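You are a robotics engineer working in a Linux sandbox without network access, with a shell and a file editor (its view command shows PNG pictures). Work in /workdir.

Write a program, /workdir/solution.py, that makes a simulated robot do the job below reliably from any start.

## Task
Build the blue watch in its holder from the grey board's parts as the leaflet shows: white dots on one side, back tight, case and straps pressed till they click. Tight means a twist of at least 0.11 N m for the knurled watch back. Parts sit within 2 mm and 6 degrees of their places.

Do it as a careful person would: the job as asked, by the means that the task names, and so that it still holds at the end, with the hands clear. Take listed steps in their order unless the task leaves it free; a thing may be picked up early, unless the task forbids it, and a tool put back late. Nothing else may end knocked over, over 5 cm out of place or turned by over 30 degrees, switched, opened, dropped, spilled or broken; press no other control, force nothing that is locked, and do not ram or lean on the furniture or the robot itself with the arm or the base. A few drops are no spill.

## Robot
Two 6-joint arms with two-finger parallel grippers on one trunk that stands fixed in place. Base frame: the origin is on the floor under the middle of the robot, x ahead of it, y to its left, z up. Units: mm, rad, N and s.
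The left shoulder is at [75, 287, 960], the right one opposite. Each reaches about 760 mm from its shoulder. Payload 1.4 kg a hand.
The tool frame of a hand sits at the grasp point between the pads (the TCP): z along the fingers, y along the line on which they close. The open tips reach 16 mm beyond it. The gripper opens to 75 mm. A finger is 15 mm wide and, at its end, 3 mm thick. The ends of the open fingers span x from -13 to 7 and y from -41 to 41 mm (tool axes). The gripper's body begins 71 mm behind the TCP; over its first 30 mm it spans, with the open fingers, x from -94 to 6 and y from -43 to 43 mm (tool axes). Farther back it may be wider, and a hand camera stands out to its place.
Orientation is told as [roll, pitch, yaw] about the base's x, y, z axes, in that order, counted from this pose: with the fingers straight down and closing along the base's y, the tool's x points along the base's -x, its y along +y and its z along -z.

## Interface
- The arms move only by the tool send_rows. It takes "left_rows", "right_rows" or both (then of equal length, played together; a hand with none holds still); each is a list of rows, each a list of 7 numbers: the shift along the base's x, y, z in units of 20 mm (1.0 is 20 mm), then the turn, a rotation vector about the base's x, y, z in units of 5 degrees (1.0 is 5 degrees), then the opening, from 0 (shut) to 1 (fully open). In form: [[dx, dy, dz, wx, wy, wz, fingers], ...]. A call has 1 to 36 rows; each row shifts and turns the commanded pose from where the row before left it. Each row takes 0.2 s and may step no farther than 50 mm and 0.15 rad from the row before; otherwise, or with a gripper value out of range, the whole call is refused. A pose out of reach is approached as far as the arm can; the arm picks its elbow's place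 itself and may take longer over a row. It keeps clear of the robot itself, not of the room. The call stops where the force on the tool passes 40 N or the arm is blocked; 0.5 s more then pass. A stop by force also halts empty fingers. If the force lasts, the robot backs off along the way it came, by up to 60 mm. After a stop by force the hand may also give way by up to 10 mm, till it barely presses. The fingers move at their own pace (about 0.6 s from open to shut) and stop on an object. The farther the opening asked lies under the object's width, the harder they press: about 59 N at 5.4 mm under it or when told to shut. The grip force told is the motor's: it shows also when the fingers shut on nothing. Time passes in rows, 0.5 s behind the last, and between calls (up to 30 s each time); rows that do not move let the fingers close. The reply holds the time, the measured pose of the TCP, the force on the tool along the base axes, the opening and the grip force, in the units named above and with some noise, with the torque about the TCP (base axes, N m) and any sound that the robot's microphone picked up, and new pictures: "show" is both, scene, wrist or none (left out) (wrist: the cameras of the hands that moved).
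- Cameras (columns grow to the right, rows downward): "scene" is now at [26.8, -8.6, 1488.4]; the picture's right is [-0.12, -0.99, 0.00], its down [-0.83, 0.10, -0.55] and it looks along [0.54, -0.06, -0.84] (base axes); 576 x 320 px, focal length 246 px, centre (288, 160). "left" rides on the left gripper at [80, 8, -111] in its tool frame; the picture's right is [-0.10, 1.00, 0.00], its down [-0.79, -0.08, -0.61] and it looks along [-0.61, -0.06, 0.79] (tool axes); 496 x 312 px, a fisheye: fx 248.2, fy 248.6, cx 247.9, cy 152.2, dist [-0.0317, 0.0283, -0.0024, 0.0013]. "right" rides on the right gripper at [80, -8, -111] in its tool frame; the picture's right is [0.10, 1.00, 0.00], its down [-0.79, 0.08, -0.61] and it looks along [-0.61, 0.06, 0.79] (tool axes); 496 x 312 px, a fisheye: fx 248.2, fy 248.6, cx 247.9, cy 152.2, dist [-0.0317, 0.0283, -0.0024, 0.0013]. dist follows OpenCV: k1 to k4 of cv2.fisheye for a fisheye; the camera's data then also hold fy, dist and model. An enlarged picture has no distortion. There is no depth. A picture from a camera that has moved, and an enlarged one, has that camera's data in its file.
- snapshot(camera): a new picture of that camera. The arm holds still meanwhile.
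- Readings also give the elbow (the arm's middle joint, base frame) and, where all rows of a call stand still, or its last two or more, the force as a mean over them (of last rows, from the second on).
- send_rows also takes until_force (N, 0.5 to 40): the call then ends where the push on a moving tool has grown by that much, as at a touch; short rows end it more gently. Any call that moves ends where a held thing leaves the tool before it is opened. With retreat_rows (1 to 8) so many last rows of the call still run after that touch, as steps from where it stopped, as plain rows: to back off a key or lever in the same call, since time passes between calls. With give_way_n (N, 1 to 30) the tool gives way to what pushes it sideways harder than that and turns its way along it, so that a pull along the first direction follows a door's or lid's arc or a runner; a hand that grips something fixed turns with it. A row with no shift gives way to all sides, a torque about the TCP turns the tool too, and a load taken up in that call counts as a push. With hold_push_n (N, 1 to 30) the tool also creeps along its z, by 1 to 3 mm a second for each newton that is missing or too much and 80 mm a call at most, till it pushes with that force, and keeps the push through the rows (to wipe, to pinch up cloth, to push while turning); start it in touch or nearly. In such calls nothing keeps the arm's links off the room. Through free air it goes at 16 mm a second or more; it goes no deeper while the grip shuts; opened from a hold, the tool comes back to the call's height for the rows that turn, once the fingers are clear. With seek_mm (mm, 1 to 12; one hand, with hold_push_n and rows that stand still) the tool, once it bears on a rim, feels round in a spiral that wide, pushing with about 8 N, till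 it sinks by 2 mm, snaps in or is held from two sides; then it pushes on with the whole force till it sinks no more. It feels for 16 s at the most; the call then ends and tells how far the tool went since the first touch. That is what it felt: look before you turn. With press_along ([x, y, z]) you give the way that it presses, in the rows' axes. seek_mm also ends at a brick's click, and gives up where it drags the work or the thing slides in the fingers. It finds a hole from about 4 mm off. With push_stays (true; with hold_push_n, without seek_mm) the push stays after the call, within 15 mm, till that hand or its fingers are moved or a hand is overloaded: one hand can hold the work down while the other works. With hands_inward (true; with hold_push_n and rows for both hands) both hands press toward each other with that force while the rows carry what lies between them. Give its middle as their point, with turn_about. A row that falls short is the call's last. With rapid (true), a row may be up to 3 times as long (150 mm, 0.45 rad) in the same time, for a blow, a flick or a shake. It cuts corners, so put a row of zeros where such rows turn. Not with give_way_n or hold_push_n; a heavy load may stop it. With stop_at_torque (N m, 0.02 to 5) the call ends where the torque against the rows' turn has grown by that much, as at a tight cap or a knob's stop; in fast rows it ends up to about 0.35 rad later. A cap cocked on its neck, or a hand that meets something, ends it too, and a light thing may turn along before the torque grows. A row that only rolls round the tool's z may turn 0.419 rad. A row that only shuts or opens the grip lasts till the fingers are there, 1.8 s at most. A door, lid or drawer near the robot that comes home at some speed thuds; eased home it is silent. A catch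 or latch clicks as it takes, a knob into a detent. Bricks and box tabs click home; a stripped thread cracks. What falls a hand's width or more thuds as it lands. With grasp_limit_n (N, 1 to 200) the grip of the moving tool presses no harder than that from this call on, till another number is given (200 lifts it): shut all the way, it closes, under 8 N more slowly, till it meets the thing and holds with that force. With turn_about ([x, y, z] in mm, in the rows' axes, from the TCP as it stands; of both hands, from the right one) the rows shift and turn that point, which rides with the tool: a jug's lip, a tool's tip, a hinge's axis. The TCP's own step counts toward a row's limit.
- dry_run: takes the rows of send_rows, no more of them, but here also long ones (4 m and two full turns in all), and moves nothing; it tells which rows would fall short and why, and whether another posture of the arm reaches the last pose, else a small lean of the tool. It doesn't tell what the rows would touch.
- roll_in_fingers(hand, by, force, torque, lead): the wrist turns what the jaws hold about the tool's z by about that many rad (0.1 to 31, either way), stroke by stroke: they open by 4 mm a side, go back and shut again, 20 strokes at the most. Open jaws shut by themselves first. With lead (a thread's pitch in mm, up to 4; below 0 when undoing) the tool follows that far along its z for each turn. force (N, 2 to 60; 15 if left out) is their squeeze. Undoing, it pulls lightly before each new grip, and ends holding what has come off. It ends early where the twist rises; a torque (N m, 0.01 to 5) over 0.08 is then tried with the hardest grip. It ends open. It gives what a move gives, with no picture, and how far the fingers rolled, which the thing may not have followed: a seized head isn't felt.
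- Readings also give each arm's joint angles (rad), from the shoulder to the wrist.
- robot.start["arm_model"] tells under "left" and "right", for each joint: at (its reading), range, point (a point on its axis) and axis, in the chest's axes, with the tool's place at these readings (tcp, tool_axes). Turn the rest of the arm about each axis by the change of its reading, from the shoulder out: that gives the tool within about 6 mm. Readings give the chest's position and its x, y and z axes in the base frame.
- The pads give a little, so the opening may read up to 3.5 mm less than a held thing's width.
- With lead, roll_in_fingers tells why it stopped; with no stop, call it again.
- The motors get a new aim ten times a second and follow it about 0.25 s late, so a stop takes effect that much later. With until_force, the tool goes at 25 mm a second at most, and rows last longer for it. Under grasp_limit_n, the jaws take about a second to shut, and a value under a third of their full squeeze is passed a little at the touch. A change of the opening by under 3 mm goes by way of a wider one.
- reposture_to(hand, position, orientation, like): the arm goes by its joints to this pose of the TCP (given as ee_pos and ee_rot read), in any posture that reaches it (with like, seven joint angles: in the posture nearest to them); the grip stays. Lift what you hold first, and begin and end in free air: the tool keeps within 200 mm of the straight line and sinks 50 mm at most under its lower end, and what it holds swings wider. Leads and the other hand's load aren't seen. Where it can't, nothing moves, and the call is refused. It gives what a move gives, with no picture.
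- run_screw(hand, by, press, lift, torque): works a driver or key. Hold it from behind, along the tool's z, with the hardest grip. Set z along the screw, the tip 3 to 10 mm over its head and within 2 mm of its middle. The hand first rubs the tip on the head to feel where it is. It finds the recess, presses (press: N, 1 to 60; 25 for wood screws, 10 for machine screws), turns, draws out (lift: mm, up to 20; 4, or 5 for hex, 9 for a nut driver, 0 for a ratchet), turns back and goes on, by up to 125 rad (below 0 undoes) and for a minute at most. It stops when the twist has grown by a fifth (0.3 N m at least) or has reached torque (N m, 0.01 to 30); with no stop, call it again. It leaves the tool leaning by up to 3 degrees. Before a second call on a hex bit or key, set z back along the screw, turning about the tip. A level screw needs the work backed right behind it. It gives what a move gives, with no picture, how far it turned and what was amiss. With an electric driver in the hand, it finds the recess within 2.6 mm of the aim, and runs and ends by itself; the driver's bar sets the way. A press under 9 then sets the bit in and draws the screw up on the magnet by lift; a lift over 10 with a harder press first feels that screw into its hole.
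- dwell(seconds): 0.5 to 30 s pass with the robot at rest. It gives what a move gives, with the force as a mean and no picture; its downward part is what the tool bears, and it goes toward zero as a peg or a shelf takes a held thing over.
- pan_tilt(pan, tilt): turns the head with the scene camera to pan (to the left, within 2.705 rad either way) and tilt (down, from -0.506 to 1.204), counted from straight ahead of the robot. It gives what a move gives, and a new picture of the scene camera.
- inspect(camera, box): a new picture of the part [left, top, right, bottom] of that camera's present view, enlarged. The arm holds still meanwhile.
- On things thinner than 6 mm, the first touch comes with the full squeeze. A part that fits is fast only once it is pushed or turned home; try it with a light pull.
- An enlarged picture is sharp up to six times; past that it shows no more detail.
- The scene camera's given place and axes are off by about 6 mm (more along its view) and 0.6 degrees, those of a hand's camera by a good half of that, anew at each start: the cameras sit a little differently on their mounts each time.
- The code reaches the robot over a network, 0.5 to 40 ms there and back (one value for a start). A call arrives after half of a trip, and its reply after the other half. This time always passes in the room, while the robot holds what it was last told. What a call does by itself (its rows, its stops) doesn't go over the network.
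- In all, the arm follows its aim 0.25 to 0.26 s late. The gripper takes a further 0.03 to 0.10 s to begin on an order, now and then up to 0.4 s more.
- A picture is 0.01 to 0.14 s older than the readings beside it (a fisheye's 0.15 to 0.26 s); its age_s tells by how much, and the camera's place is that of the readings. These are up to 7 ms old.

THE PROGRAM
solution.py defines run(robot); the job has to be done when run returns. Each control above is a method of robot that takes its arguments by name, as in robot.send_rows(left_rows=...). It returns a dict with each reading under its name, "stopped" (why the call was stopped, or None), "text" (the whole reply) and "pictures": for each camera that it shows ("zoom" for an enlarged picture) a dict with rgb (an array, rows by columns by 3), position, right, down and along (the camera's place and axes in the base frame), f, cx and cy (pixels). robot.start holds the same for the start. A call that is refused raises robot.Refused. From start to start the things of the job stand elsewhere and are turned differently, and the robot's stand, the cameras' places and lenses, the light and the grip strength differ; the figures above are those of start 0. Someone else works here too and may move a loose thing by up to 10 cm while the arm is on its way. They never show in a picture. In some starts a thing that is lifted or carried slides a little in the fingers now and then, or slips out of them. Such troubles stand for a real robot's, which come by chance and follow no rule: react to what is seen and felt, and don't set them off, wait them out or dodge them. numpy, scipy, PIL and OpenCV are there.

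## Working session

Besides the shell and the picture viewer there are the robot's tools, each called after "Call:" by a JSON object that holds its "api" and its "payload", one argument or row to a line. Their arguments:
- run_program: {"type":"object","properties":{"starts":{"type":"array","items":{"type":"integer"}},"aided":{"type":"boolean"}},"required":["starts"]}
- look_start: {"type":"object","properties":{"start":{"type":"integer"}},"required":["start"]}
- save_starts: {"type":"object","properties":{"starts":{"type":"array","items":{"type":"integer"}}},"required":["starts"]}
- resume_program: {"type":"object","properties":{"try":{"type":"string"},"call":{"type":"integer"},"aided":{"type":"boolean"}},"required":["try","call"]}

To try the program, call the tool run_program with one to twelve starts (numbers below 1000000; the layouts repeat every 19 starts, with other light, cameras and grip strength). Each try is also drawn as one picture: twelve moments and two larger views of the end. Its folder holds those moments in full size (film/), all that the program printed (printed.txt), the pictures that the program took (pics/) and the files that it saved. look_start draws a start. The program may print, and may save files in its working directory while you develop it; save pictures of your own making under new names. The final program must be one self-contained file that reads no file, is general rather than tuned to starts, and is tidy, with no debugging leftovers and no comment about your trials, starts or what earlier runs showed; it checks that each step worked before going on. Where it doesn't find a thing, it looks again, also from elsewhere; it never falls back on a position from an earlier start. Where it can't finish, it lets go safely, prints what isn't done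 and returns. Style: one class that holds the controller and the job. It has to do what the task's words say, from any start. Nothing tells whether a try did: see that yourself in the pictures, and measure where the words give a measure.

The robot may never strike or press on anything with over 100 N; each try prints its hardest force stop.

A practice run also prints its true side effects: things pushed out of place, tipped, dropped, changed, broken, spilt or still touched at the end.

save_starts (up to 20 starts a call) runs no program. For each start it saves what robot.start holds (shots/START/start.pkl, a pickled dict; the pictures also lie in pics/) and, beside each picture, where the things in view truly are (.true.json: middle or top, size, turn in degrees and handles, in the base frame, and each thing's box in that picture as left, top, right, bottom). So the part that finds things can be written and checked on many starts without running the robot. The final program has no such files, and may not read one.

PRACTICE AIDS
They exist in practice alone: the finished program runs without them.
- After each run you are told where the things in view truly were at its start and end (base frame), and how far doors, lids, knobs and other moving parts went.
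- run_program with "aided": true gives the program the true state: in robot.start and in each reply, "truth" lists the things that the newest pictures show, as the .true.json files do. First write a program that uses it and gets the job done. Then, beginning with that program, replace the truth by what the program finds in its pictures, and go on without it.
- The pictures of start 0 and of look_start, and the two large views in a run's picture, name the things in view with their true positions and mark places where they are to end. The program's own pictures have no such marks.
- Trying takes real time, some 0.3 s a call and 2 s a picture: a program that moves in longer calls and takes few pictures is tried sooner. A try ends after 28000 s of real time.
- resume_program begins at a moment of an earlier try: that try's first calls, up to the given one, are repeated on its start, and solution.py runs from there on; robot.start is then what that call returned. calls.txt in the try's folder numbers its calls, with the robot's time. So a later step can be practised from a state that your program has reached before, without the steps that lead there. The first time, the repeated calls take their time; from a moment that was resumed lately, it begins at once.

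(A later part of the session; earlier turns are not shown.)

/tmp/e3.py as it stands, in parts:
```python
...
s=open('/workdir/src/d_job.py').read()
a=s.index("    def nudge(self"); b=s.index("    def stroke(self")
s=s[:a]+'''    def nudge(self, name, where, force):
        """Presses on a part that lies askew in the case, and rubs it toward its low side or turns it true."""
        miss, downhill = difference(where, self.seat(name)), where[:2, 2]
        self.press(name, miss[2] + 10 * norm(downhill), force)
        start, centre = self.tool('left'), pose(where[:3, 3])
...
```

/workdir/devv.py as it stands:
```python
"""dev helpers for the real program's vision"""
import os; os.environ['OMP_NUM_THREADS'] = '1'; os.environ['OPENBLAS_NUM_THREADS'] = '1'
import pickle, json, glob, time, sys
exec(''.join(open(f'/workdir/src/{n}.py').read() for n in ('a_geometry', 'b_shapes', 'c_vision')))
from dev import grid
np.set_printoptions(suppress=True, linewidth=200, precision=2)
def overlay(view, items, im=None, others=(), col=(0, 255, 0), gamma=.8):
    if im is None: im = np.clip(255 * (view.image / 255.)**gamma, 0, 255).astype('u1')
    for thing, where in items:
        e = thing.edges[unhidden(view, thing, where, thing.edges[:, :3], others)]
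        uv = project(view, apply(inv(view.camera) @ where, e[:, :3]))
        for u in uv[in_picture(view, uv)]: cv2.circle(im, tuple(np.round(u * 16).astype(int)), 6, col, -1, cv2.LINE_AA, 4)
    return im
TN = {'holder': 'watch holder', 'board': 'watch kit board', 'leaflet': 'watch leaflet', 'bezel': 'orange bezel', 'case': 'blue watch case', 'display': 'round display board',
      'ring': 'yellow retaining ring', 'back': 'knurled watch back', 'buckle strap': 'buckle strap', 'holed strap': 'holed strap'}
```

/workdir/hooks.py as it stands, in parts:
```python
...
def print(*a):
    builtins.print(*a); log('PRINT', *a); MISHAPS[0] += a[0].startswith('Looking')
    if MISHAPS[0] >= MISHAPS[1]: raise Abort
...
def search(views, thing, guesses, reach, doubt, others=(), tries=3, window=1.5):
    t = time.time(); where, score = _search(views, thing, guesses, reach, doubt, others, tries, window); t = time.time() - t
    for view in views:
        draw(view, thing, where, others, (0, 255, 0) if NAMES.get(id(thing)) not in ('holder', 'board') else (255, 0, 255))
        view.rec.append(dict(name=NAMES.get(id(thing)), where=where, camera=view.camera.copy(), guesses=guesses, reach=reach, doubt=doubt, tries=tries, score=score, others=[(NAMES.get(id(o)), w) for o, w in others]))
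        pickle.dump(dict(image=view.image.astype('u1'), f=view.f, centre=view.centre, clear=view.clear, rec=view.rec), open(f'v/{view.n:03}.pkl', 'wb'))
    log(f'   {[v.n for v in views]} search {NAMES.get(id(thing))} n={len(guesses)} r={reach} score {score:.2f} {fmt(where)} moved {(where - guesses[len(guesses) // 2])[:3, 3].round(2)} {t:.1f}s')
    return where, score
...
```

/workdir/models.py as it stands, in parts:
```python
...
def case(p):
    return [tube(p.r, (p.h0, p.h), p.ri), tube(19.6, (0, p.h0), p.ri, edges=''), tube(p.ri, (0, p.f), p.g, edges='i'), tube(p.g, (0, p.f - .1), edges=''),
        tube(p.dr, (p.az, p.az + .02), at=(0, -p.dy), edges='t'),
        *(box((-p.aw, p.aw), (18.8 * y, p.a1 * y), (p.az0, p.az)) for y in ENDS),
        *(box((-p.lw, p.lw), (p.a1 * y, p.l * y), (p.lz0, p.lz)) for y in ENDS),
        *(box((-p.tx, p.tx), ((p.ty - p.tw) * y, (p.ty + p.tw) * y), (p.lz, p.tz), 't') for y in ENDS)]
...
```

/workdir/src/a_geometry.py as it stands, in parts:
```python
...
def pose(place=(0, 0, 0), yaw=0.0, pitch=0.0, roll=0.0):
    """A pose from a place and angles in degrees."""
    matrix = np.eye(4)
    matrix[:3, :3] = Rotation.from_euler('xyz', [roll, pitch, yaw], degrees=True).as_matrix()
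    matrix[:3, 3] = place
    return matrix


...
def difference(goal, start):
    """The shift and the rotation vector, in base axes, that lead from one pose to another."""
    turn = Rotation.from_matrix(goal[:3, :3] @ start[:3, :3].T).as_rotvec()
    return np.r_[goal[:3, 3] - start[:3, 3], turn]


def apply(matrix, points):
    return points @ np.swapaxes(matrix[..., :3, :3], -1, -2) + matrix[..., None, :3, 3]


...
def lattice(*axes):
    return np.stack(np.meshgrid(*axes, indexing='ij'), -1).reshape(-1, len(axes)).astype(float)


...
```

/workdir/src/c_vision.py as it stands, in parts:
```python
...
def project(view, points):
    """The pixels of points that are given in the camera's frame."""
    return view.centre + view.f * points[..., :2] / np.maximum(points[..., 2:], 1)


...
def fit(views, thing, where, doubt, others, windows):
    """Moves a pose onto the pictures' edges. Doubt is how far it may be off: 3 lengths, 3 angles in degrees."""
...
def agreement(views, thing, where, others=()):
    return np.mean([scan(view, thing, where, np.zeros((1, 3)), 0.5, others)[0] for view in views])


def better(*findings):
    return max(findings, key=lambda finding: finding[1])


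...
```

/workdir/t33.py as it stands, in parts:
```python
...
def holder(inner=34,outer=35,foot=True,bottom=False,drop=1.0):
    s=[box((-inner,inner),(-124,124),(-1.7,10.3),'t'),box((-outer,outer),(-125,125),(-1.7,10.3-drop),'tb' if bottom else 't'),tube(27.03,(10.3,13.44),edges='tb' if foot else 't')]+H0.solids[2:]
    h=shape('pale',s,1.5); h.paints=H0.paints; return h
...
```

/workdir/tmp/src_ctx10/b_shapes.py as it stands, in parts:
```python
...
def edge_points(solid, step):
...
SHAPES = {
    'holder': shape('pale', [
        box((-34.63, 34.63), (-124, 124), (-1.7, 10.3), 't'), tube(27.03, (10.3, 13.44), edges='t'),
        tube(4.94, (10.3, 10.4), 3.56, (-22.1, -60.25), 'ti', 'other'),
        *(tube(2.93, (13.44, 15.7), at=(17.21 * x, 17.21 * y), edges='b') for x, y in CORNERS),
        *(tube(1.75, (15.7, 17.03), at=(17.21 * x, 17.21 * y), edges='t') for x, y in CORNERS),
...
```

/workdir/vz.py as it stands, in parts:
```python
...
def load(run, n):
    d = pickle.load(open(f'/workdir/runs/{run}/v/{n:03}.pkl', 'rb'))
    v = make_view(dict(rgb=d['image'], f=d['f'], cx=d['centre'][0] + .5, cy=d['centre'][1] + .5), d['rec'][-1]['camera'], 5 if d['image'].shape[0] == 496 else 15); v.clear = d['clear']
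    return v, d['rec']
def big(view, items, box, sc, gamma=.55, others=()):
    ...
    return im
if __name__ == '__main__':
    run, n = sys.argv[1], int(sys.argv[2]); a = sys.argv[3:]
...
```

```bash
cd /workdir && cat > t45.py <<'EOF'
import glob, re, sys, numpy as np
name = sys.argv[1]
for d in sorted(sum((glob.glob(f'runs/{p}_start*') for p in sys.argv[2:]), [])):
    on = False; off = np.zeros(2); s = ''; lean = 0
    try: L = open(d + '/dev.txt').read().split('\n')
    except: continue
    F = 0
    for l in L:
        if l.startswith('  held'): lean = float(re.findall(r'-?\d+\.\d*', l)[3]); lean = (lean % 360) - 180
        if l.startswith('  OFFSET'): off = np.array([float(x) for x in re.findall(r'-?\d+\.\d*', l)])
        if l.startswith('drop_in'):
            on = l.startswith('drop_in ' + name); k = 0
            if on: s += f' | lean {lean:.0f}:'
        elif re.match(r'\w', l): on = False
        if on and l.startswith('  settle'): F = float(l.split()[-1])
        if on and l.startswith('  seen ['):
            v = np.array([float(x) for x in re.findall(r'-?\d+\.\d*', l)])
            if k: s += f' {v[2]:.1f}/{np.hypot(*(v[:2] + (off if name == "display" else 0))):.1f}/{F:.0f}'
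            k += 1
    if s: print(d[5:].replace('_start', '.'), s[:230])
EOF
python3 t45.py display 038 039 040 041 042; python3 t45.py ring 039 040 041
```

```text
038.0  | lean -0: 14.3/0.4/1
038.14  | lean 0: 13.5/0.4/1
038.3  | lean 0: 15.3/1.1/0 12.6/0.1/1
038.4  | lean -1: 13.5/1.2/1 13.0/0.2/1
038.5  | lean 0: 15.7/1.3/0 13.1/0.7/1 12.5/0.4/-0
038.6  | lean -0: 16.1/3.5/4 16.0/3.5/5 15.8/3.1/7 16.4/2.7/2 16.2/2.6/4 16.3/2.3/6 16.4/2.2/5 16.4/2.0/5 14.1/14.2/4 13.6/13.4/5 11.7/4.0/4 11.7/3.9/5 11.8/3.9/2 12.3/4.0/1 14.5/4.1/-0 13.7/4.1/0 | lean 0: | lean 0: 12.8/0.8/-0 12.2/0.
038.8  | lean 10: 14.8/1.3/0 14.3/1.1/1 11.6/1.2/0 13.4/2.2/-1 13.7/0.7/0 13.6/0.6/-1
040.10  | lean -1: 14.8/1.5/2 15.1/1.9/3 15.0/2.1/3 15.0/1.8/3 15.4/0.6/5
040.11  | lean 1: 14.1/2.2/-0 14.3/0.5/-1
040.12  | lean 15: 14.6/0.1/0
040.13  | lean 0: 16.8/1.5/0 14.3/1.1/0 14.3/0.8/1 14.4/1.0/3 14.4/0.5/2 14.8/0.6/2
040.16  | lean 26: 14.3/1.6/0 12.2/0.5/0 12.3/0.3/0
040.17  | lean -0: 14.1/0.7/0 11.8/0.8/-0 14.6/0.2/-0
040.18  | lean 0: 14.4/0.3/0
040.3  | lean 1: 13.2/0.6/1 13.2/0.5/0 13.3/0.5/1 13.3/0.6/-0 12.9/0.7/0 12.9/0.4/0
040.6  | lean -1: 15.3/0.9/-0 14.5/0.6/1 14.5/0.5/1 14.5/0.5/2
040.7  | lean -0: 12.5/1.9/0 12.5/0.3/2
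040.9  | lean 1: 16.6/1.4/0 16.5/1.9/-1 17.1/0.8/1 16.8/0.9/3 16.8/1.2/4 16.9/1.1/3 16.9/0.9/3 16.4/0.9/2 16.5/1.3/2 16.8/1.0/2 16.6/0.6/2
041.0  | lean -0: 15.1/0.7/0 13.2/0.1/2
041.10  | lean -1: 14.8/1.5/2 14.9/1.5/4 15.1/1.7/7 15.5/2.5/5 15.3/2.6/6 15.1/2.2/4 15.3/1.0/3 15.3/0.7/4
041.14  | lean -1: 13.2/0.8/0 12.5/0.1/-1
041.15  | lean -0: 15.7/0.3/0 11.9/0.7/0 12.0/0.2/0
041.16  | lean 26: 14.0/0.5/0 11.0/1.3/-1 13.8/0.6/-0 13.7/0.5/-0
041.17  | lean 10: 12.2/1.2/-0 13.9/1.0/-0 12.8/0.7/1 12.9/0.7/-0 12.5/0.5/1
041.2  | lean 0: 15.7/1.4/1 12.6/1.1/-0 12.6/0.5/0
041.4  | lean -0: 13.4/1.4/1 12.7/0.5/-0
041.5  | lean -0: 16.4/1.2/-1 15.1/0.2/0
041.8  | lean 11: 11.8/0.8/1 12.8/0.4/0
041.9  | lean -1: 14.7/0.4/0
042.1  | lean 1: 13.3/1.6/-0 13.6/0.7/0 13.5/0.5/1
042.20  | lean -0: 13.3/2.1/-0 12.6/0.9/1 13.5/1.4/-1 13.5/0.8/-1
042.22  | lean -0: 14.4/0.9/-0 13.3/1.1/1 13.6/1.0/-0
042.23  | lean -0: 13.7/0.5/1 13.2/0.6/-0
042.24  | lean -0: 14.6/0.5/1 13.9/0.3/2 13.9/0.3/1 14.0/0.3/2 14.0/0.2/2 14.0/0.2/2 14.0/0.1/3 14.0/0.1/3 14.4/2.0/3 14.5/2.0/2 14.7/2.1/1 14.5/2.0/3
042.26  | lean -0: 16.4/0.6/0 13.1/1.0/1 13.3/0.5/-0
042.27  | lean -0: 14.3/2.8/2 14.0/2.5/3 14.1/2.1/4 14.1/1.8/4 14.1/1.4/6 14.7/3.9/3 14.5/3.6/4 13.3/6.9/3 11.8/3.2/-1 15.2/3.9/1 13.4/3.3/1 13.4/3.2/3
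042.30  | lean 0: 16.3/3.0/-0 16.2/0.6/1 16.3/0.5/-0 16.3/0.5/-1 16.1/0.4/0
042.32  | lean -0: 15.3/0.7/1 12.1/1.3/1
042.33  | lean 0: 14.3/2.1/0 13.7/0.8/0
042.36  | lean 5: 14.2/1.9/-1 14.3/1.9/0 14.6/1.6/-0 14.3/0.7/0
042.37  | lean -0: 16.1/0.2/1 13.9/1.3/1
040.10  | lean 0: 9.0/1.6/1 8.5/0.5/1
040.11  | lean 24: 11.7/0.4/0
040.12  | lean 15: 11.2/0.4/0 7.4/1.4/-0 8.3/1.6/1 7.7/0.9/1 8.7/0.6/1
040.13  | lean 25: 10.0/0.5/-0
040.16  | lean 25: 7.7/0.8/1 7.7/0.8/0 7.6/0.8/1 7.6/0.6/-0
040.17  | lean 1: 8.0/0.2/0
040.18  | lean -0: 8.8/2.5/-0 7.4/0.2/-0
040.3  | lean -0: 10.8/0.6/-0 9.6/0.8/-0 7.1/0.7/-1 8.6/0.5/-1
040.6  | lean -0: 9.1/0.6/0
040.7  | lean 25: 10.4/1.4/-0 10.2/0.5/0
040.9  | lean -0: 10.0/1.3/0 8.8/0.5/0
041.0  | lean 0: 10.7/0.7/1 8.3/0.8/0 8.2/0.5/-0
041.10  | lean -0: 10.7/3.3/0 8.9/0.6/2
041.14  | lean -1: 8.8/0.6/0
041.15  | lean 25: 14.5/6.6/-1 13.1/2.6/-0 11.7/0.5/-0
041.16  | lean 25: 7.7/1.5/-0 8.3/0.3/1
041.17  | lean 0: 12.1/1.3/1 9.7/1.0/2 9.6/0.8/2 9.5/0.7/3
041.2  | lean -0: 9.9/1.3/1 8.1/0.2/1
041.4  | lean 20: 8.2/0.6/-1
041.5  | lean 1: 9.9/2.0/0 8.4/0.1/1
041.8  | lean 19: 8.4/1.3/-0 8.8/0.7/-1 9.6/1.2/-0 9.7/1.1/-1 9.7/0.5/-1
041.9  | lean -0: 10.8/1.1/-0 7.6/0.6/-0
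```

```bash
cd /workdir && ls runs/042_start24/pics | head; ls runs/042_start24/pics | wc -l; ls runs/042_start24/film; tail -30 runs/042_start27/printed.txt | cut -c1-250; sed -n 392,400p runs/042_start24/calls.txt | cut -c1-200
```

```text
000_left.json
000_left.png
000_right.json
000_right.png
000_scene.json
000_scene.png
005_scene.json
005_scene.png
006_zoom.json
006_zoom.png
212
00_0s.png
01_43s.png
02_106s.png
03_160s.png
04_226s.png
05_320s.png
06_397s.png
07_562s.png
08_778s.png
09_968s.png
10_1147s.png
11_1300s.png
Looking again, since the case has left its seat.
Looking again, since the case has left its seat.
Looking again, since the case has left its seat.
dev abort
392 729.5 s send_rows
393 730.4 s send_rows
394 731.4 s send_rows
395 731.4 s inspect
396 733.8 s send_rows
397 734.8 s send_rows
398 734.9 s inspect
399 736.4 s send_rows
400 737.4 s send_rows
```

View /workdir/runs/042_start27/film.png

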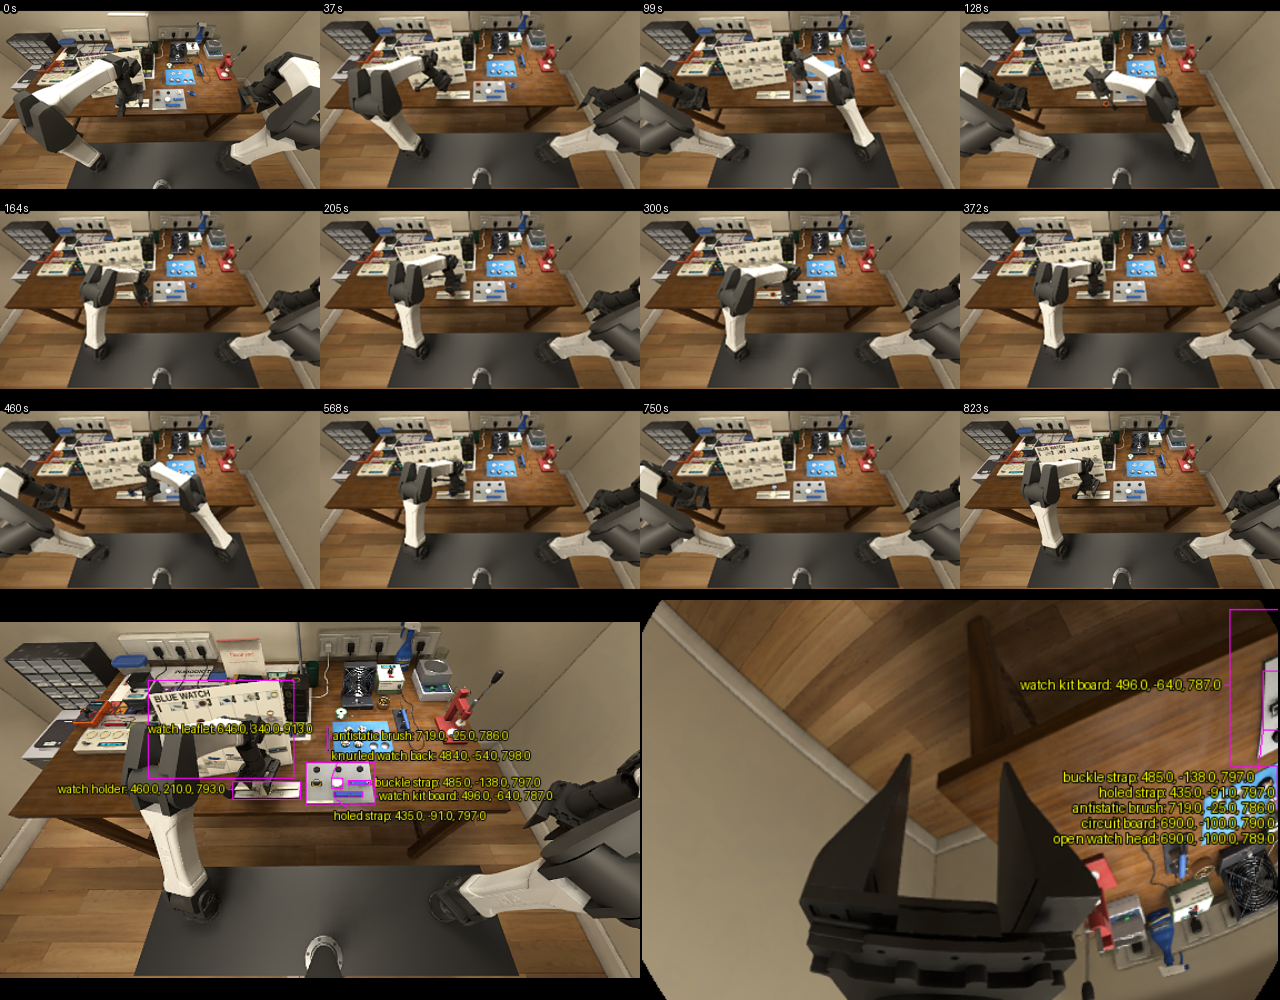

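```bash
cd /workdir && cat > t46.py <<'EOF'
from vz import *
for run, n in [a.split(':') for a in sys.argv[1:]]:
    v, rec = load(run, int(n))
    h = [r for r in rec if r['name'] == 'holder'][-1]; v.camera = h['camera']; H = h['where']
    others = [(SHAPES[a], w) for a, w in h['others']]
    print(run, n, 'holder score', round(h['score'], 2), 'dist', round(norm(H[:3, 3] - v.camera[:3, 3])))
    seat = H @ pose((0, 0, 15.15))
    for name, base, oth in (('holder', H, others), ('case', seat, [o for (a, w), o in zip(h['others'], others) if a != 'case']), ('bezel', H @ pose((0, 0, 13.44)), [o for (a, w), o in zip(h['others'], others) if a != 'bezel'])):
        out = []
        for z in range(-4, 7):
            ray = base[:3, 3] + (0, 0, 10) - v.camera[:3, 3]
            g = pose(ray * z / ray[2]) @ base
            w, s = search([v], SHAPES[name], [g], 1.5, (1, 1, 0.05, 1 if name == 'holder' else .1, 1 if name == 'holder' else .1, 1), oth, 1, 0.6)
            out.append(f'{w[2, 3] - base[2, 3]:.1f}:{s:.2f}')
        print('  ', name, *out)
EOF
python3 t46.py 042_start24:47 042_start24:58 042_start24:72 042_start27:44 042_start26:44 042_start26:35
```

```text
042_start24 47 holder score 2.11 dist 190
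   holder -4.0:1.74 -3.0:1.88 -2.0:1.98 -1.0:2.05 -0.0:2.11 1.0:2.17 2.0:2.19 3.0:2.21 4.0:2.03 5.0:1.82 6.0:1.60
   case -4.0:1.47 -3.0:1.51 -2.0:1.60 -1.0:1.71 0.0:1.79 1.0:1.85 2.0:1.81 3.0:1.71 4.0:1.63 5.0:1.57 6.0:1.54
   bezel -4.0:0.85 -3.0:0.85 -2.0:0.86 -1.0:0.86 -0.0:0.85 1.0:0.82 2.0:0.83 3.0:0.83 4.0:0.83 5.0:0.66 6.0:0.57
042_start24 58 holder score 2.13 dist 173
   holder -4.0:1.87 -3.0:1.90 -2.0:1.99 -1.0:2.11 -0.0:2.13 1.0:2.10 2.0:2.18 3.0:1.98 4.0:1.75 5.0:1.63 6.0:1.60
   case -4.0:1.51 -3.0:1.58 -2.0:1.64 -1.0:1.60 0.0:1.64 1.0:1.67 2.0:1.63 3.0:1.55 4.0:1.47 5.0:1.42 6.0:1.50
   bezel -4.0:1.03 -3.0:0.86 -2.0:0.92 -1.0:0.89 0.0:0.94 1.0:0.87 2.0:0.88 3.0:0.80 4.0:0.81 5.0:0.78 6.0:0.79
042_start24 72 holder score 2.24 dist 183
   holder -4.0:1.94 -3.0:2.02 -2.0:2.16 -1.0:2.23 -0.0:2.24 1.0:2.18 2.0:2.07 3.0:1.75 4.0:1.85 5.0:1.82 6.0:1.80
   case -4.0:1.57 -3.0:1.65 -2.0:1.72 -1.0:1.79 -0.0:1.78 1.0:1.68 2.0:1.55 3.0:1.44 4.0:1.33 5.0:1.29 6.0:1.26
   bezel -4.0:0.78 -3.0:0.77 -2.0:0.74 -1.0:0.78 -0.0:0.78 1.0:0.77 2.0:0.73 3.0:0.71 4.0:0.61 5.0:0.61 6.0:0.54
042_start27 44 holder score 2.24 dist 179
   holder -4.0:2.01 -3.0:2.07 -2.0:2.11 -1.0:2.21 0.0:2.24 1.0:2.26 2.0:2.13 3.0:2.04 4.0:2.01 5.0:1.83 6.0:1.87
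   case -4.0:1.63 -3.0:1.66 -2.0:1.61 -1.0:1.59 0.0:1.57 1.0:1.59 2.0:1.74 3.0:1.66 4.0:1.55 5.0:1.44 6.0:1.35
   bezel -4.0:0.87 -3.0:0.86 -2.0:0.87 -1.0:0.92 -0.0:0.92 1.0:0.90 2.0:1.07 3.0:1.02 4.0:0.97 5.0:0.99 6.0:0.92
042_start26 44 holder score 2.03 dist 178
   holder -4.0:1.84 -3.0:1.98 -2.0:1.96 -1.0:2.04 -0.0:2.03 1.0:2.04 2.0:1.99 3.0:1.86 4.0:1.72 5.0:1.69 6.0:1.56
   case -4.0:1.61 -3.0:1.56 -2.0:1.43 -1.0:1.45 -0.0:1.47 1.0:1.43 2.0:1.34 3.0:1.23 4.0:1.31 5.0:1.28 6.0:1.20
   bezel -4.0:0.81 -3.0:0.75 -2.0:0.80 -1.0:0.77 0.0:1.18 1.0:1.06 2.0:1.07 3.0:0.96 4.0:0.97 5.0:0.83 6.0:0.85
042_start26 35 holder score 2.27 dist 194
   holder -4.0:2.04 -3.0:2.07 -2.0:2.19 -1.0:2.27 -0.0:2.27 1.0:2.26 2.0:2.19 3.0:1.99 4.0:1.89 5.0:1.78 6.0:1.72
   case -4.0:1.52 -3.0:1.60 -2.0:1.70 -1.0:1.74 -0.0:1.73 1.0:1.66 2.0:1.57 3.0:1.51 4.0:1.47 5.0:1.45 6.0:1.40
   bezel -4.0:0.79 -3.0:0.81 -2.0:0.81 -1.0:0.76 0.0:1.25 1.0:1.25 2.0:1.06 3.0:1.27 4.0:0.60 5.0:0.57 6.0:0.53
```

```bash
cd /workdir && cat > t47.py <<'EOF'
from vz import *
run, n = sys.argv[1], int(sys.argv[2])
v, rec = load(run, n)
h = [r for r in rec if r['name'] == 'holder'][-1]; v.camera = h['camera']; H = h['where']
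others = [(SHAPES[a], w) for a, w in h['others']]
ims = []
for z in (0, float(sys.argv[3])):
    ray = H[:3, 3] + (0, 0, 10) - v.camera[:3, 3]
    w, s = search([v], SHAPES['holder'], [pose(ray * z / ray[2]) @ H], 1.5, (1, 1, 0.05, 1, 1, 1), others, 1, 0.6)
    print(z, s, difference(w, H) * [1, 1, 1, 57, 57, 57])
    ims.append(big(v, [(SHAPES['holder'], w)], (40, 0, 456, 496), 2, .8, others))
cv2.imwrite('/tmp/m.png', np.hstack(ims)[:, :, ::-1])
EOF
python3 t47.py 042_start24 47 3
```

```text
0 2.1133591383695602 [ 0.01 -0.02 -0.01 -0.04 -0.03  0.  ]
3.0 2.2123428769409657 [ 0.44  1.69  3.    1.13 -0.57 -0.06]
```

View /tmp/m.png

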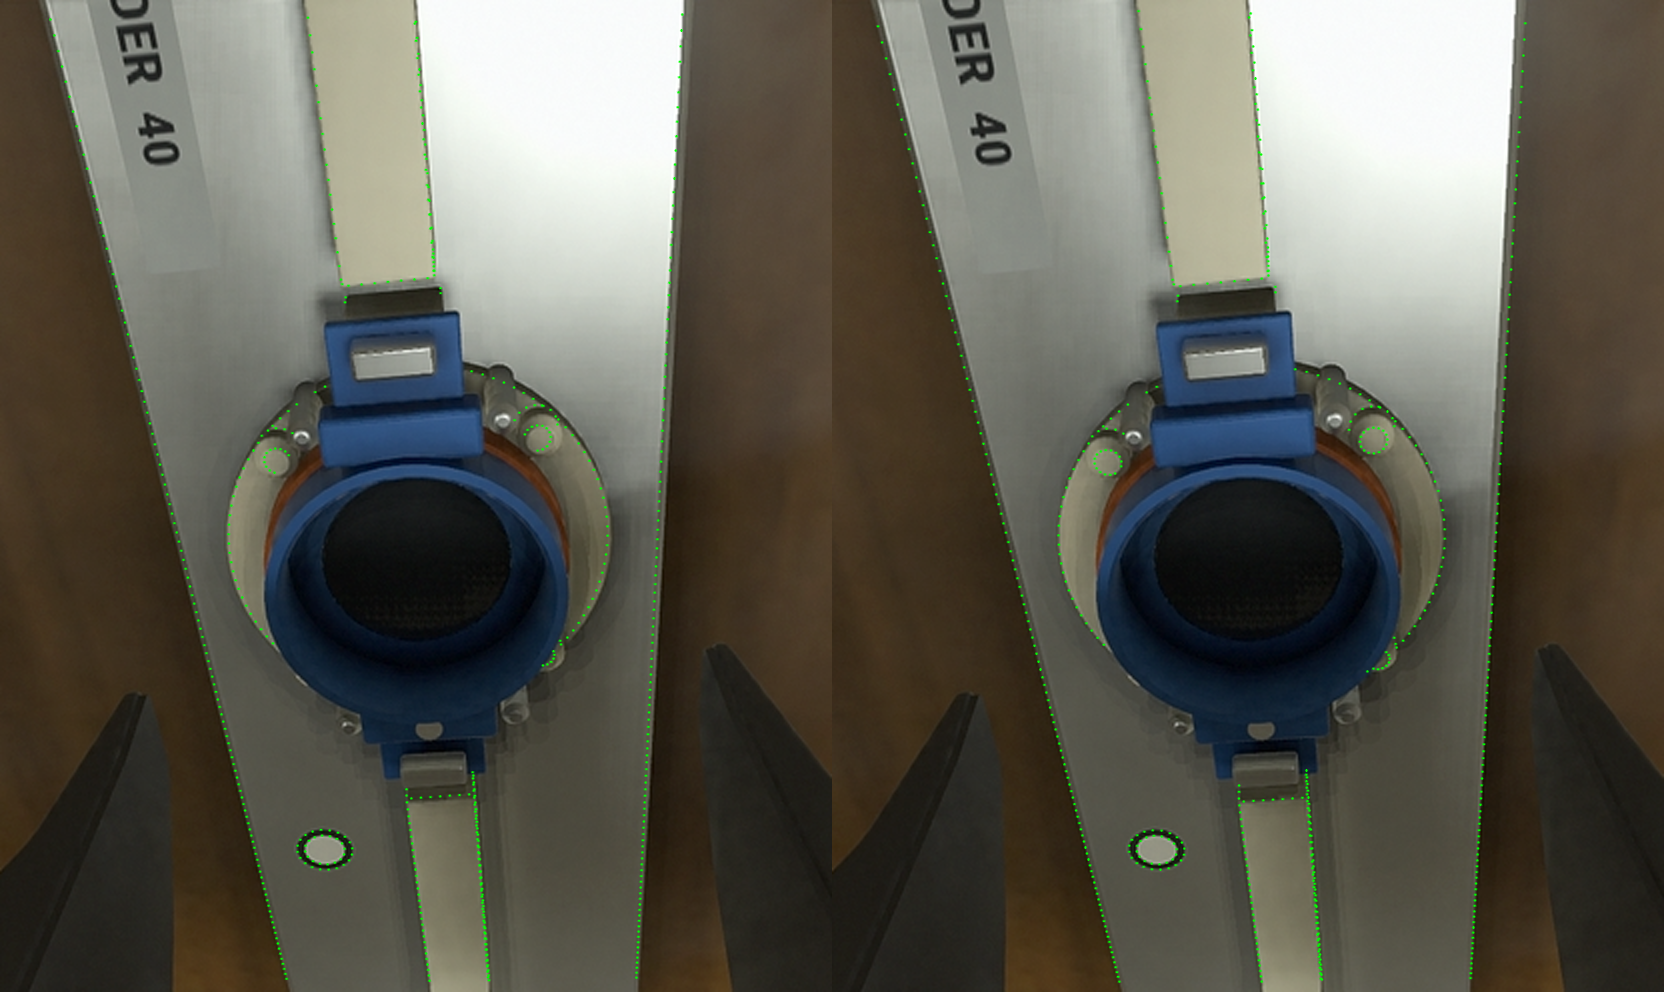

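```bash
cd /workdir && cat > t48.py <<'EOF'
from vz import *
import glob, os
Hs = SHAPES['holder']
noplate = SimpleNamespace(**{**vars(Hs), 'edges': np.vstack([edge_points(s, 1.0) for s in Hs.solids[1:]])})
def fit_np(v, H, others, case=True):
    best = (H, 0)
    for z in (-1.5, 0, 1.5, 3):
        ray = H[:3, 3] + (0, 0, 10) - v.camera[:3, 3]
        w = fit([v], noplate, pose(ray * z / ray[2]) @ H, (2, 2, 2, 1, 1, 1), others, (1.0, .6, .4, .3))
        best = better(best, (w, agreement([v], noplate, w, others)))
    return best[0]
if __name__ == '__main__':
    rows = []
    for d in sorted(glob.glob('runs/042_start*') + glob.glob('runs/041_start*')):
        run = d[5:]; L = open(d + '/dev.txt').read()
        import re
        m = re.search(r'examine case.*?\n.*?\[\d+\] search holder.*?\[(\d+)\] search holder', L, re.S)
        if not m: continue
        v, rec = load(run, int(m[1]))
        h = [r for r in rec if r['name'] == 'holder'][-1]; v.camera = h['camera']; H = h['where']
        others = [(SHAPES[a], w) for a, w in h['others']]
        w = fit_np(v, H, others)
        print(run, m[1], (difference(w, H) * [1, 1, 1, 57, 57, 57]).round(1))
        strips = []
        for side in (-1, 1):
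            xs = side * np.arange(31.5, 37.5, .05); ys = np.arange(-45, 45, .5)
            P = lattice(ys, xs, [10.3])[:, [1, 0, 2]]
            uv = project(v, apply(inv(v.camera) @ w, P)).astype('f4').reshape(len(ys), len(xs), 2)
            im = cv2.remap(v.image, uv, None, cv2.INTER_CUBIC); im = np.clip(255 * (np.clip(im, 0, 255) / 255)**.7, 0, 255).astype('u1')
            for x in (33, 34, 35, 36): im[::12, int((x - 31.5) / .05)] = (0, 255, 0) if x == 35 else (255, 0, 0)
            strips.append(im)
        t = np.hstack(strips); cv2.putText(t, run[2:].replace('_start', '.'), (2, 12), 0, .4, (255, 255, 0)); rows.append(cv2.copyMakeBorder(t, 2, 2, 2, 2, 0))
    while len(rows) % 6: rows.append(rows[0] * 0)
    cv2.imwrite('/tmp/m.png', np.vstack([np.hstack(rows[i:i + 6]) for i in range(0, len(rows), 6)])[:, :, ::-1])
EOF
python3 t48.py
```

```text
041_start0 30 [-0.2  0.1  0.1  0.3  0.7 -0. ]
041_start10 38 [-0.3 -0.1 -0.3  0.3  0.8  0. ]
041_start14 27 [-0.2  0.1  0.1  0.3  0.5  0. ]
041_start15 30 [-0.3 -0.  -0.2  0.3  0.7  0. ]
041_start16 34 [ 0.3  0.9  1.7  0.6 -0.4 -0.1]
041_start17 24 [-0.3  0.1  0.1  0.4  0.8  0. ]
041_start2 25 [-0.3  0.   0.   0.3  0.8 -0. ]
041_start4 25 [-0.3  0.  -0.   0.4  0.9 -0. ]
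041_start5 31 [-0.2  0.2  0.1  0.4  0.6  0. ]
041_start8 28 [-0.2 -0.3 -0.4  0.1  0.5 -0.1]
041_start9 29 [-0.2  0.1  0.1  0.3  0.5  0. ]
042_start1 29 [-0.3  0.1  0.1  0.4  0.8 -0. ]
042_start20 39 [-0.3  0.1  0.1  0.4  0.7 -0. ]
042_start22 34 [ 0.4  0.6  1.3  0.3 -1.  -0.1]
042_start23 27 [-0.1 -0.1 -0.3  0.   0.3 -0. ]
042_start24 43 [-0.2  0.2  0.3  0.5  0.6  0. ]
042_start26 31 [-0.2  0.3  0.1  0.5  0.8 -0. ]
042_start27 30 [-0.2 -0.6 -0.9 -0.2  0.4 -0. ]
042_start30 28 [ 0.4  0.9  1.7  0.6 -0.5 -0.2]
042_start32 28 [-0.2  0.2  0.2  0.4  0.7 -0. ]
042_start33 38 [-0.3  0.1 -0.   0.4  0.9 -0. ]
042_start36 22 [-0.2 -0.  -0.2  0.2  0.5 -0.1]
042_start37 25 [-0.2 -0.  -0.1  0.1  0.5 -0.1]
```

View /tmp/m.png

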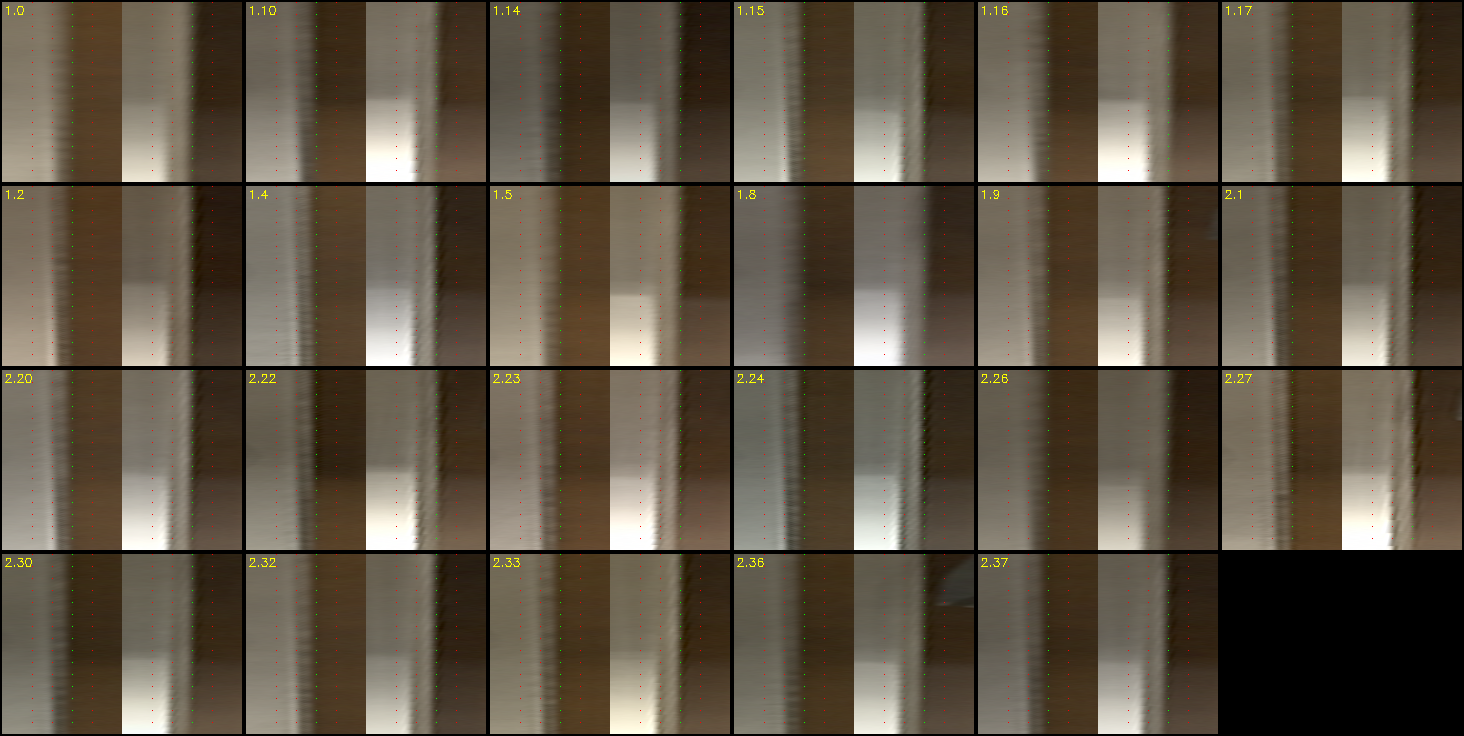

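```bash
cd /workdir && grep -l -E 'least_squares|lstsq' *.py | tr '\n' ' '; for f in $(grep -l -E 'edge_misses|nearest_edges' *.py | grep -v solution); do echo $f $(wc -l < $f); done; du -sh runs; ls runs | sed 's/_.*//' | sort | uniq -c | tail -12
```

```text
bun.py 41
t34.py 33
8.2G	runs
      1 031
      1 032
      1 033
      1 034
      1 035
      1 036
      4 037
      8 038
      4 039
     12 040
     12 041
     12 042
```

```bash
cd /workdir && cat bun.py; cat t34.py | head -40; df -h . | tail -1
```

```text
from vz import *
def bundle(obs, build, P, free, poses, priors, windows=(1.0, .6, .4, .3, .3), verbose=True):
    """obs: list of (view, camkey, [(name, posekey)]); build(P)->{name: solids}; priors[key]= 6 sds (0 fixed)"""
    keys = list(poses); n = 6 * len(keys) + len(free); tot = np.zeros(n)
    sd = np.concatenate([np.maximum(np.array(priors.get(k, [50] * 6), float), 1e-5) * ([1] * 3 + [np.pi / 180] * 3) for k in keys] + [np.full(len(free), 1.5)])
    def edges(P, step=.7): return {k: (s, np.vstack([edge_points(x, step) for x in s])) for k, s in build(P).items()}
    for win in windows:
        for it in range(2):
            E = edges(P); dE = []
            for f in free:
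                for h in (1e-4, -1e-4):
                    e = edges({**P, f: P[f] + h})
                    if all(len(e[k][1]) == len(E[k][1]) for k in E): break
                dE.append({k: (e[k][1] - E[k][1])[:, :3] / h for k in E})
            J, R, W, T = [], [], [], []
            for view, ck, items in obs:
                view.camera = poses[ck]
                for name, pk in items:
                    th = SimpleNamespace(solids=E[name][0]); where = poses[pk]
                    oth = [(SimpleNamespace(solids=E[a][0]), poses[b]) for a, b in items if a != name]
                    e = E[name][1]; idx = np.where(unhidden(view, th, where, e[:, :3], oth))[0]
                    tc = inv(view.camera) @ where; px, nm = edge_pixels(view, tc, e[idx]); ok = in_picture(view, px); idx, px, nm = idx[ok], px[ok], nm[ok]
                    if len(idx) < 5: continue
                    ppm = pixels_per_mm(view, where); w = max(2, int(win * ppm)); miss, st = nearest_edges(view, px, nm, w); pts = e[idx, :3]
                    sl = np.stack([((project(view, apply(tc, pts + s)) - px) * nm).sum(1) * 100 for s in np.eye(3) / 100], 1)
                    j = np.zeros((len(idx), n)); a = 6 * keys.index(pk); j[:, a:a + 6] = np.c_[sl, np.cross(pts, sl)]
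                    sc = sl @ tc[:3, :3].T; a = 6 * keys.index(ck); j[:, a:a + 6] = -np.c_[sc, np.cross(apply(tc, pts), sc)]
                    for i, d in enumerate(dE): j[:, 6 * len(keys) + i] = (sl * d[name][idx]).sum(1)
                    J.append(j); R.append(miss); W.append(st); T.append(np.full(len(idx), max(.35 * w, .7)))
            J, R, W, T = np.vstack(J), np.concatenate(R), np.concatenate(W), np.concatenate(T); x = np.zeros(n)
            for _ in range(6):
                w = .5 * W / (1 + ((R - J @ x) / T)**2)**2; H = J.T * w @ J + np.diag(1 / sd**2)
                x = np.linalg.solve(H, J.T * w @ R - tot / sd**2)
            tot += x
            for i, k in enumerate(keys): poses[k] = poses[k] @ from_twist(x[6 * i:6 * i + 6])
            for i, f in enumerate(free): P[f] += x[6 * len(keys) + i]
    err = np.sqrt(np.diag(inv(H)))
    if verbose: print('rms', np.sqrt((w * (R - J @ x)**2).sum() / w.sum()).round(3), 'inl', (w.sum() / .5 / len(w)).round(3), ' '.join(f'{f}={P[f]:.2f}({err[6 * len(keys) + i] * 100:.0f})' for i, f in enumerate(free)))
    for view, ck, items in obs: view.camera = poses[ck]
    return {k: SimpleNamespace(solids=s, edges=e) for k, (s, e) in edges(P, 1.0).items()}
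def fmt(M): return f'{M[:3, 3].round(2)} rpy{Rotation.from_matrix(M[:3, :3]).as_euler("xyz", degrees=True).round(1)}'
exec(open('t33.py').read().split("if __name__")[0])
def nearest_edges(view, pixels, normals, window, tinted):
    steps = np.arange(-window - 2.0, window + 3)
    profile = 0
    for aside in (-1.5, 0, 1.5):
        at = (pixels + aside * normals[:, ::-1] * (1, -1))[:, None] + steps[:, None] * normals[:, None]
        profile += cv2.remap(view.smooth, at.astype(np.float32), None, cv2.INTER_LINEAR, borderMode=cv2.BORDER_REPLICATE)
    profile[tinted] *= GAIN / (profile[tinted].mean(2, keepdims=True) + 30)
    slope = norm(profile[:, 2:] - profile[:, :-2], axis=2) / 3
    before, peak, after, steps = slope[:, :-2], slope[:, 1:-1], slope[:, 2:], steps[2:-2]
    weight = ((peak >= before) & (peak > after) & (peak > 4)) * peak / (peak + 15)
    best = np.arange(len(pixels)), (weight * np.exp(-0.5 * (steps / (0.8 * window)) ** 2)).argmax(1)
    fraction = 0.5 * (before - after)[best] / np.minimum((before - 2 * peak + after)[best], -1e-6)
    return steps[best[1]] + np.clip(fraction, -0.5, 0.5), weight[best]
GAIN=450
def edge_misses(view, where, edges, window):
    to_camera, window = inv(view.camera) @ where, max(2, int(window * pixels_per_mm(view, where)))
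    pixels, normals = edge_pixels(view, to_camera, edges)
    seen = in_picture(view, pixels)
    if seen.sum() < 15:
        return np.zeros((0, 9))
    points, pixels, normals = edges[seen, :3], pixels[seen], normals[seen]
    slopes = np.stack([((project(view, apply(to_camera, points + step)) - pixels) * normals).sum(1) * 100
                       for step in np.eye(3) / 100], 1)
    miss, strength = nearest_edges(view, pixels, normals, window, norm(edges[seen,3:],axis=1)<.99)
    return np.c_[slopes, np.cross(points, slopes), miss, strength, np.full(len(miss), max(0.35 * window, 0.7))]
def tinted(w=35,z=9.3):
    s=[box((-w,w),(-124.5,124.5),(-1.7,z),'t'),box((-34,34),(-124,124),(z,10.3),'')]+H0.solids[1:]
    h=shape('pale',s,1.5); h.paints=H0.paints; h.edges[abs(h.edges[:,2]-z)<1e-6,3:]*=.9; return h
MODELS['tint']=tinted()
if __name__=='__main__':
    J=[j for j in jobs('runs/040_start*') if re.search(sys.argv[1],j[2])]; print(len(J))
    for variant in sys.argv[2:]: report(J,variant)
/dev/vda        252G  9.7G   72G  12% /
```

```bash
cd /workdir && cat t33.py
```

```text
"""replays holder registrations with other models: t33.py variant... ; z/xy jumps between successive close views"""
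from vz import *
import re, multiprocessing as mp
exec(open('t30.py').read().split('ims=[]')[0].split('import re')[1])
H0=SHAPES['holder']
def holder(inner=34,outer=35,foot=True,bottom=False,drop=1.0):
    s=[box((-inner,inner),(-124,124),(-1.7,10.3),'t'),box((-outer,outer),(-125,125),(-1.7,10.3-drop),'tb' if bottom else 't'),tube(27.03,(10.3,13.44),edges='tb' if foot else 't')]+H0.solids[2:]
    h=shape('pale',s,1.5); h.paints=H0.paints; return h
MODELS=dict(old=H0,new=holder(),nofoot=holder(foot=False),bottom=holder(bottom=True))
def jobs(pat):
    out=[]
    for d in sorted(glob.glob(pat)):
        stage=None; idx=0
        for l in open(d+'/dev.txt'):
            if re.match(r'(drop_in|examine|press|stroke|take|calibrate|survey|nudge)',l): stage=l.split(' @')[0]; stage=re.sub(r' [-\d.]+','',stage); idx+=1
            k=re.match(r'\s+\[(\d+)\] search holder n=\d r=(5|8|12|15) ',l)
            if k and stage.split()[0] in ('drop_in','examine','press','stroke'): out.append((d[5:],int(k.group(1)),stage,idx))
    return out
def run(a):
    (r,n,stage,idx),variant=a
    v,rec=load(r,n); H=[x for x in rec if x['name']=='holder'][0]; v.camera=H['camera']
    oth=[(SHAPES[m],w) for m,w in H['others']]; known=H['guesses'][len(H['guesses'])//2]
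    w,sc=REG(v,known,H,oth,variant,stage)
    at=pose((0,32 if 'holed' in stage else -32 if 'buckle' in stage else 0,22))
    f=lambda m:difference(m@at,known@at)
    case=None
    C=[x for x in rec if x['name'] in('case','closed case') and len(x['guesses'])==1]
    if C and stage.startswith('examine'):
        seat=w@pose((0,0,15.15)); o=[(SHAPES[m],w@inv(known)@p) for m,p in C[0]['others']]
        cw,cs=search([v],SHAPES[C[0]['name']],[seat],2,(1,1,.2,.15,.15,1),o,1); case=(cw-seat)[:3,3]
    return f(H['where']),f(w),sc,case
def REG(v,known,H,oth,variant,stage):
    return search([v],MODELS[variant],H['guesses'],H['reach'],H['doubt'],oth,H['tries'])
def report(J,variant):
    with mp.Pool() as p: R=p.map(run,[(j,variant) for j in J],chunksize=4)
    pickle.dump((J,R),open(f'/tmp/t33_{variant}.pkl','wb'))
    S={}; cs=[]
    for k in range(1,len(J)):
        if J[k][0]==J[k-1][0] and J[k][3]==J[k-1][3]:
            jump=R[k][1]-(R[k-1][1]-R[k-1][0]); S.setdefault(J[k][2],[]).append(np.r_[jump[:3],np.degrees(jump[3:]),R[k][2]])
            if R[k][3] is not None and R[k-1][3] is not None: cs.append(R[k][3]-R[k-1][3])
    print('==',variant)
    for s,a in sorted(S.items()):
        a=np.array(a); print(f'{s:22} n={len(a):3} mean',a[:,:3].mean(0),'sd',a[:,:6].std(0),'|z|>1.3:',(abs(a[:,2]-np.median(a[:,2]))>1.3).sum(),'score',a[:,6].min().round(2),a[:,6].mean().round(2))
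    if cs: print('case view1-view0 mean',np.mean(cs,0),'sd',np.std(cs,0))
if __name__=='__main__':
    J=[j for j in jobs('runs/040_start*') if re.search(sys.argv[1],j[2])]; print(len(J))
    for variant in sys.argv[2:]: report(J,variant)
```

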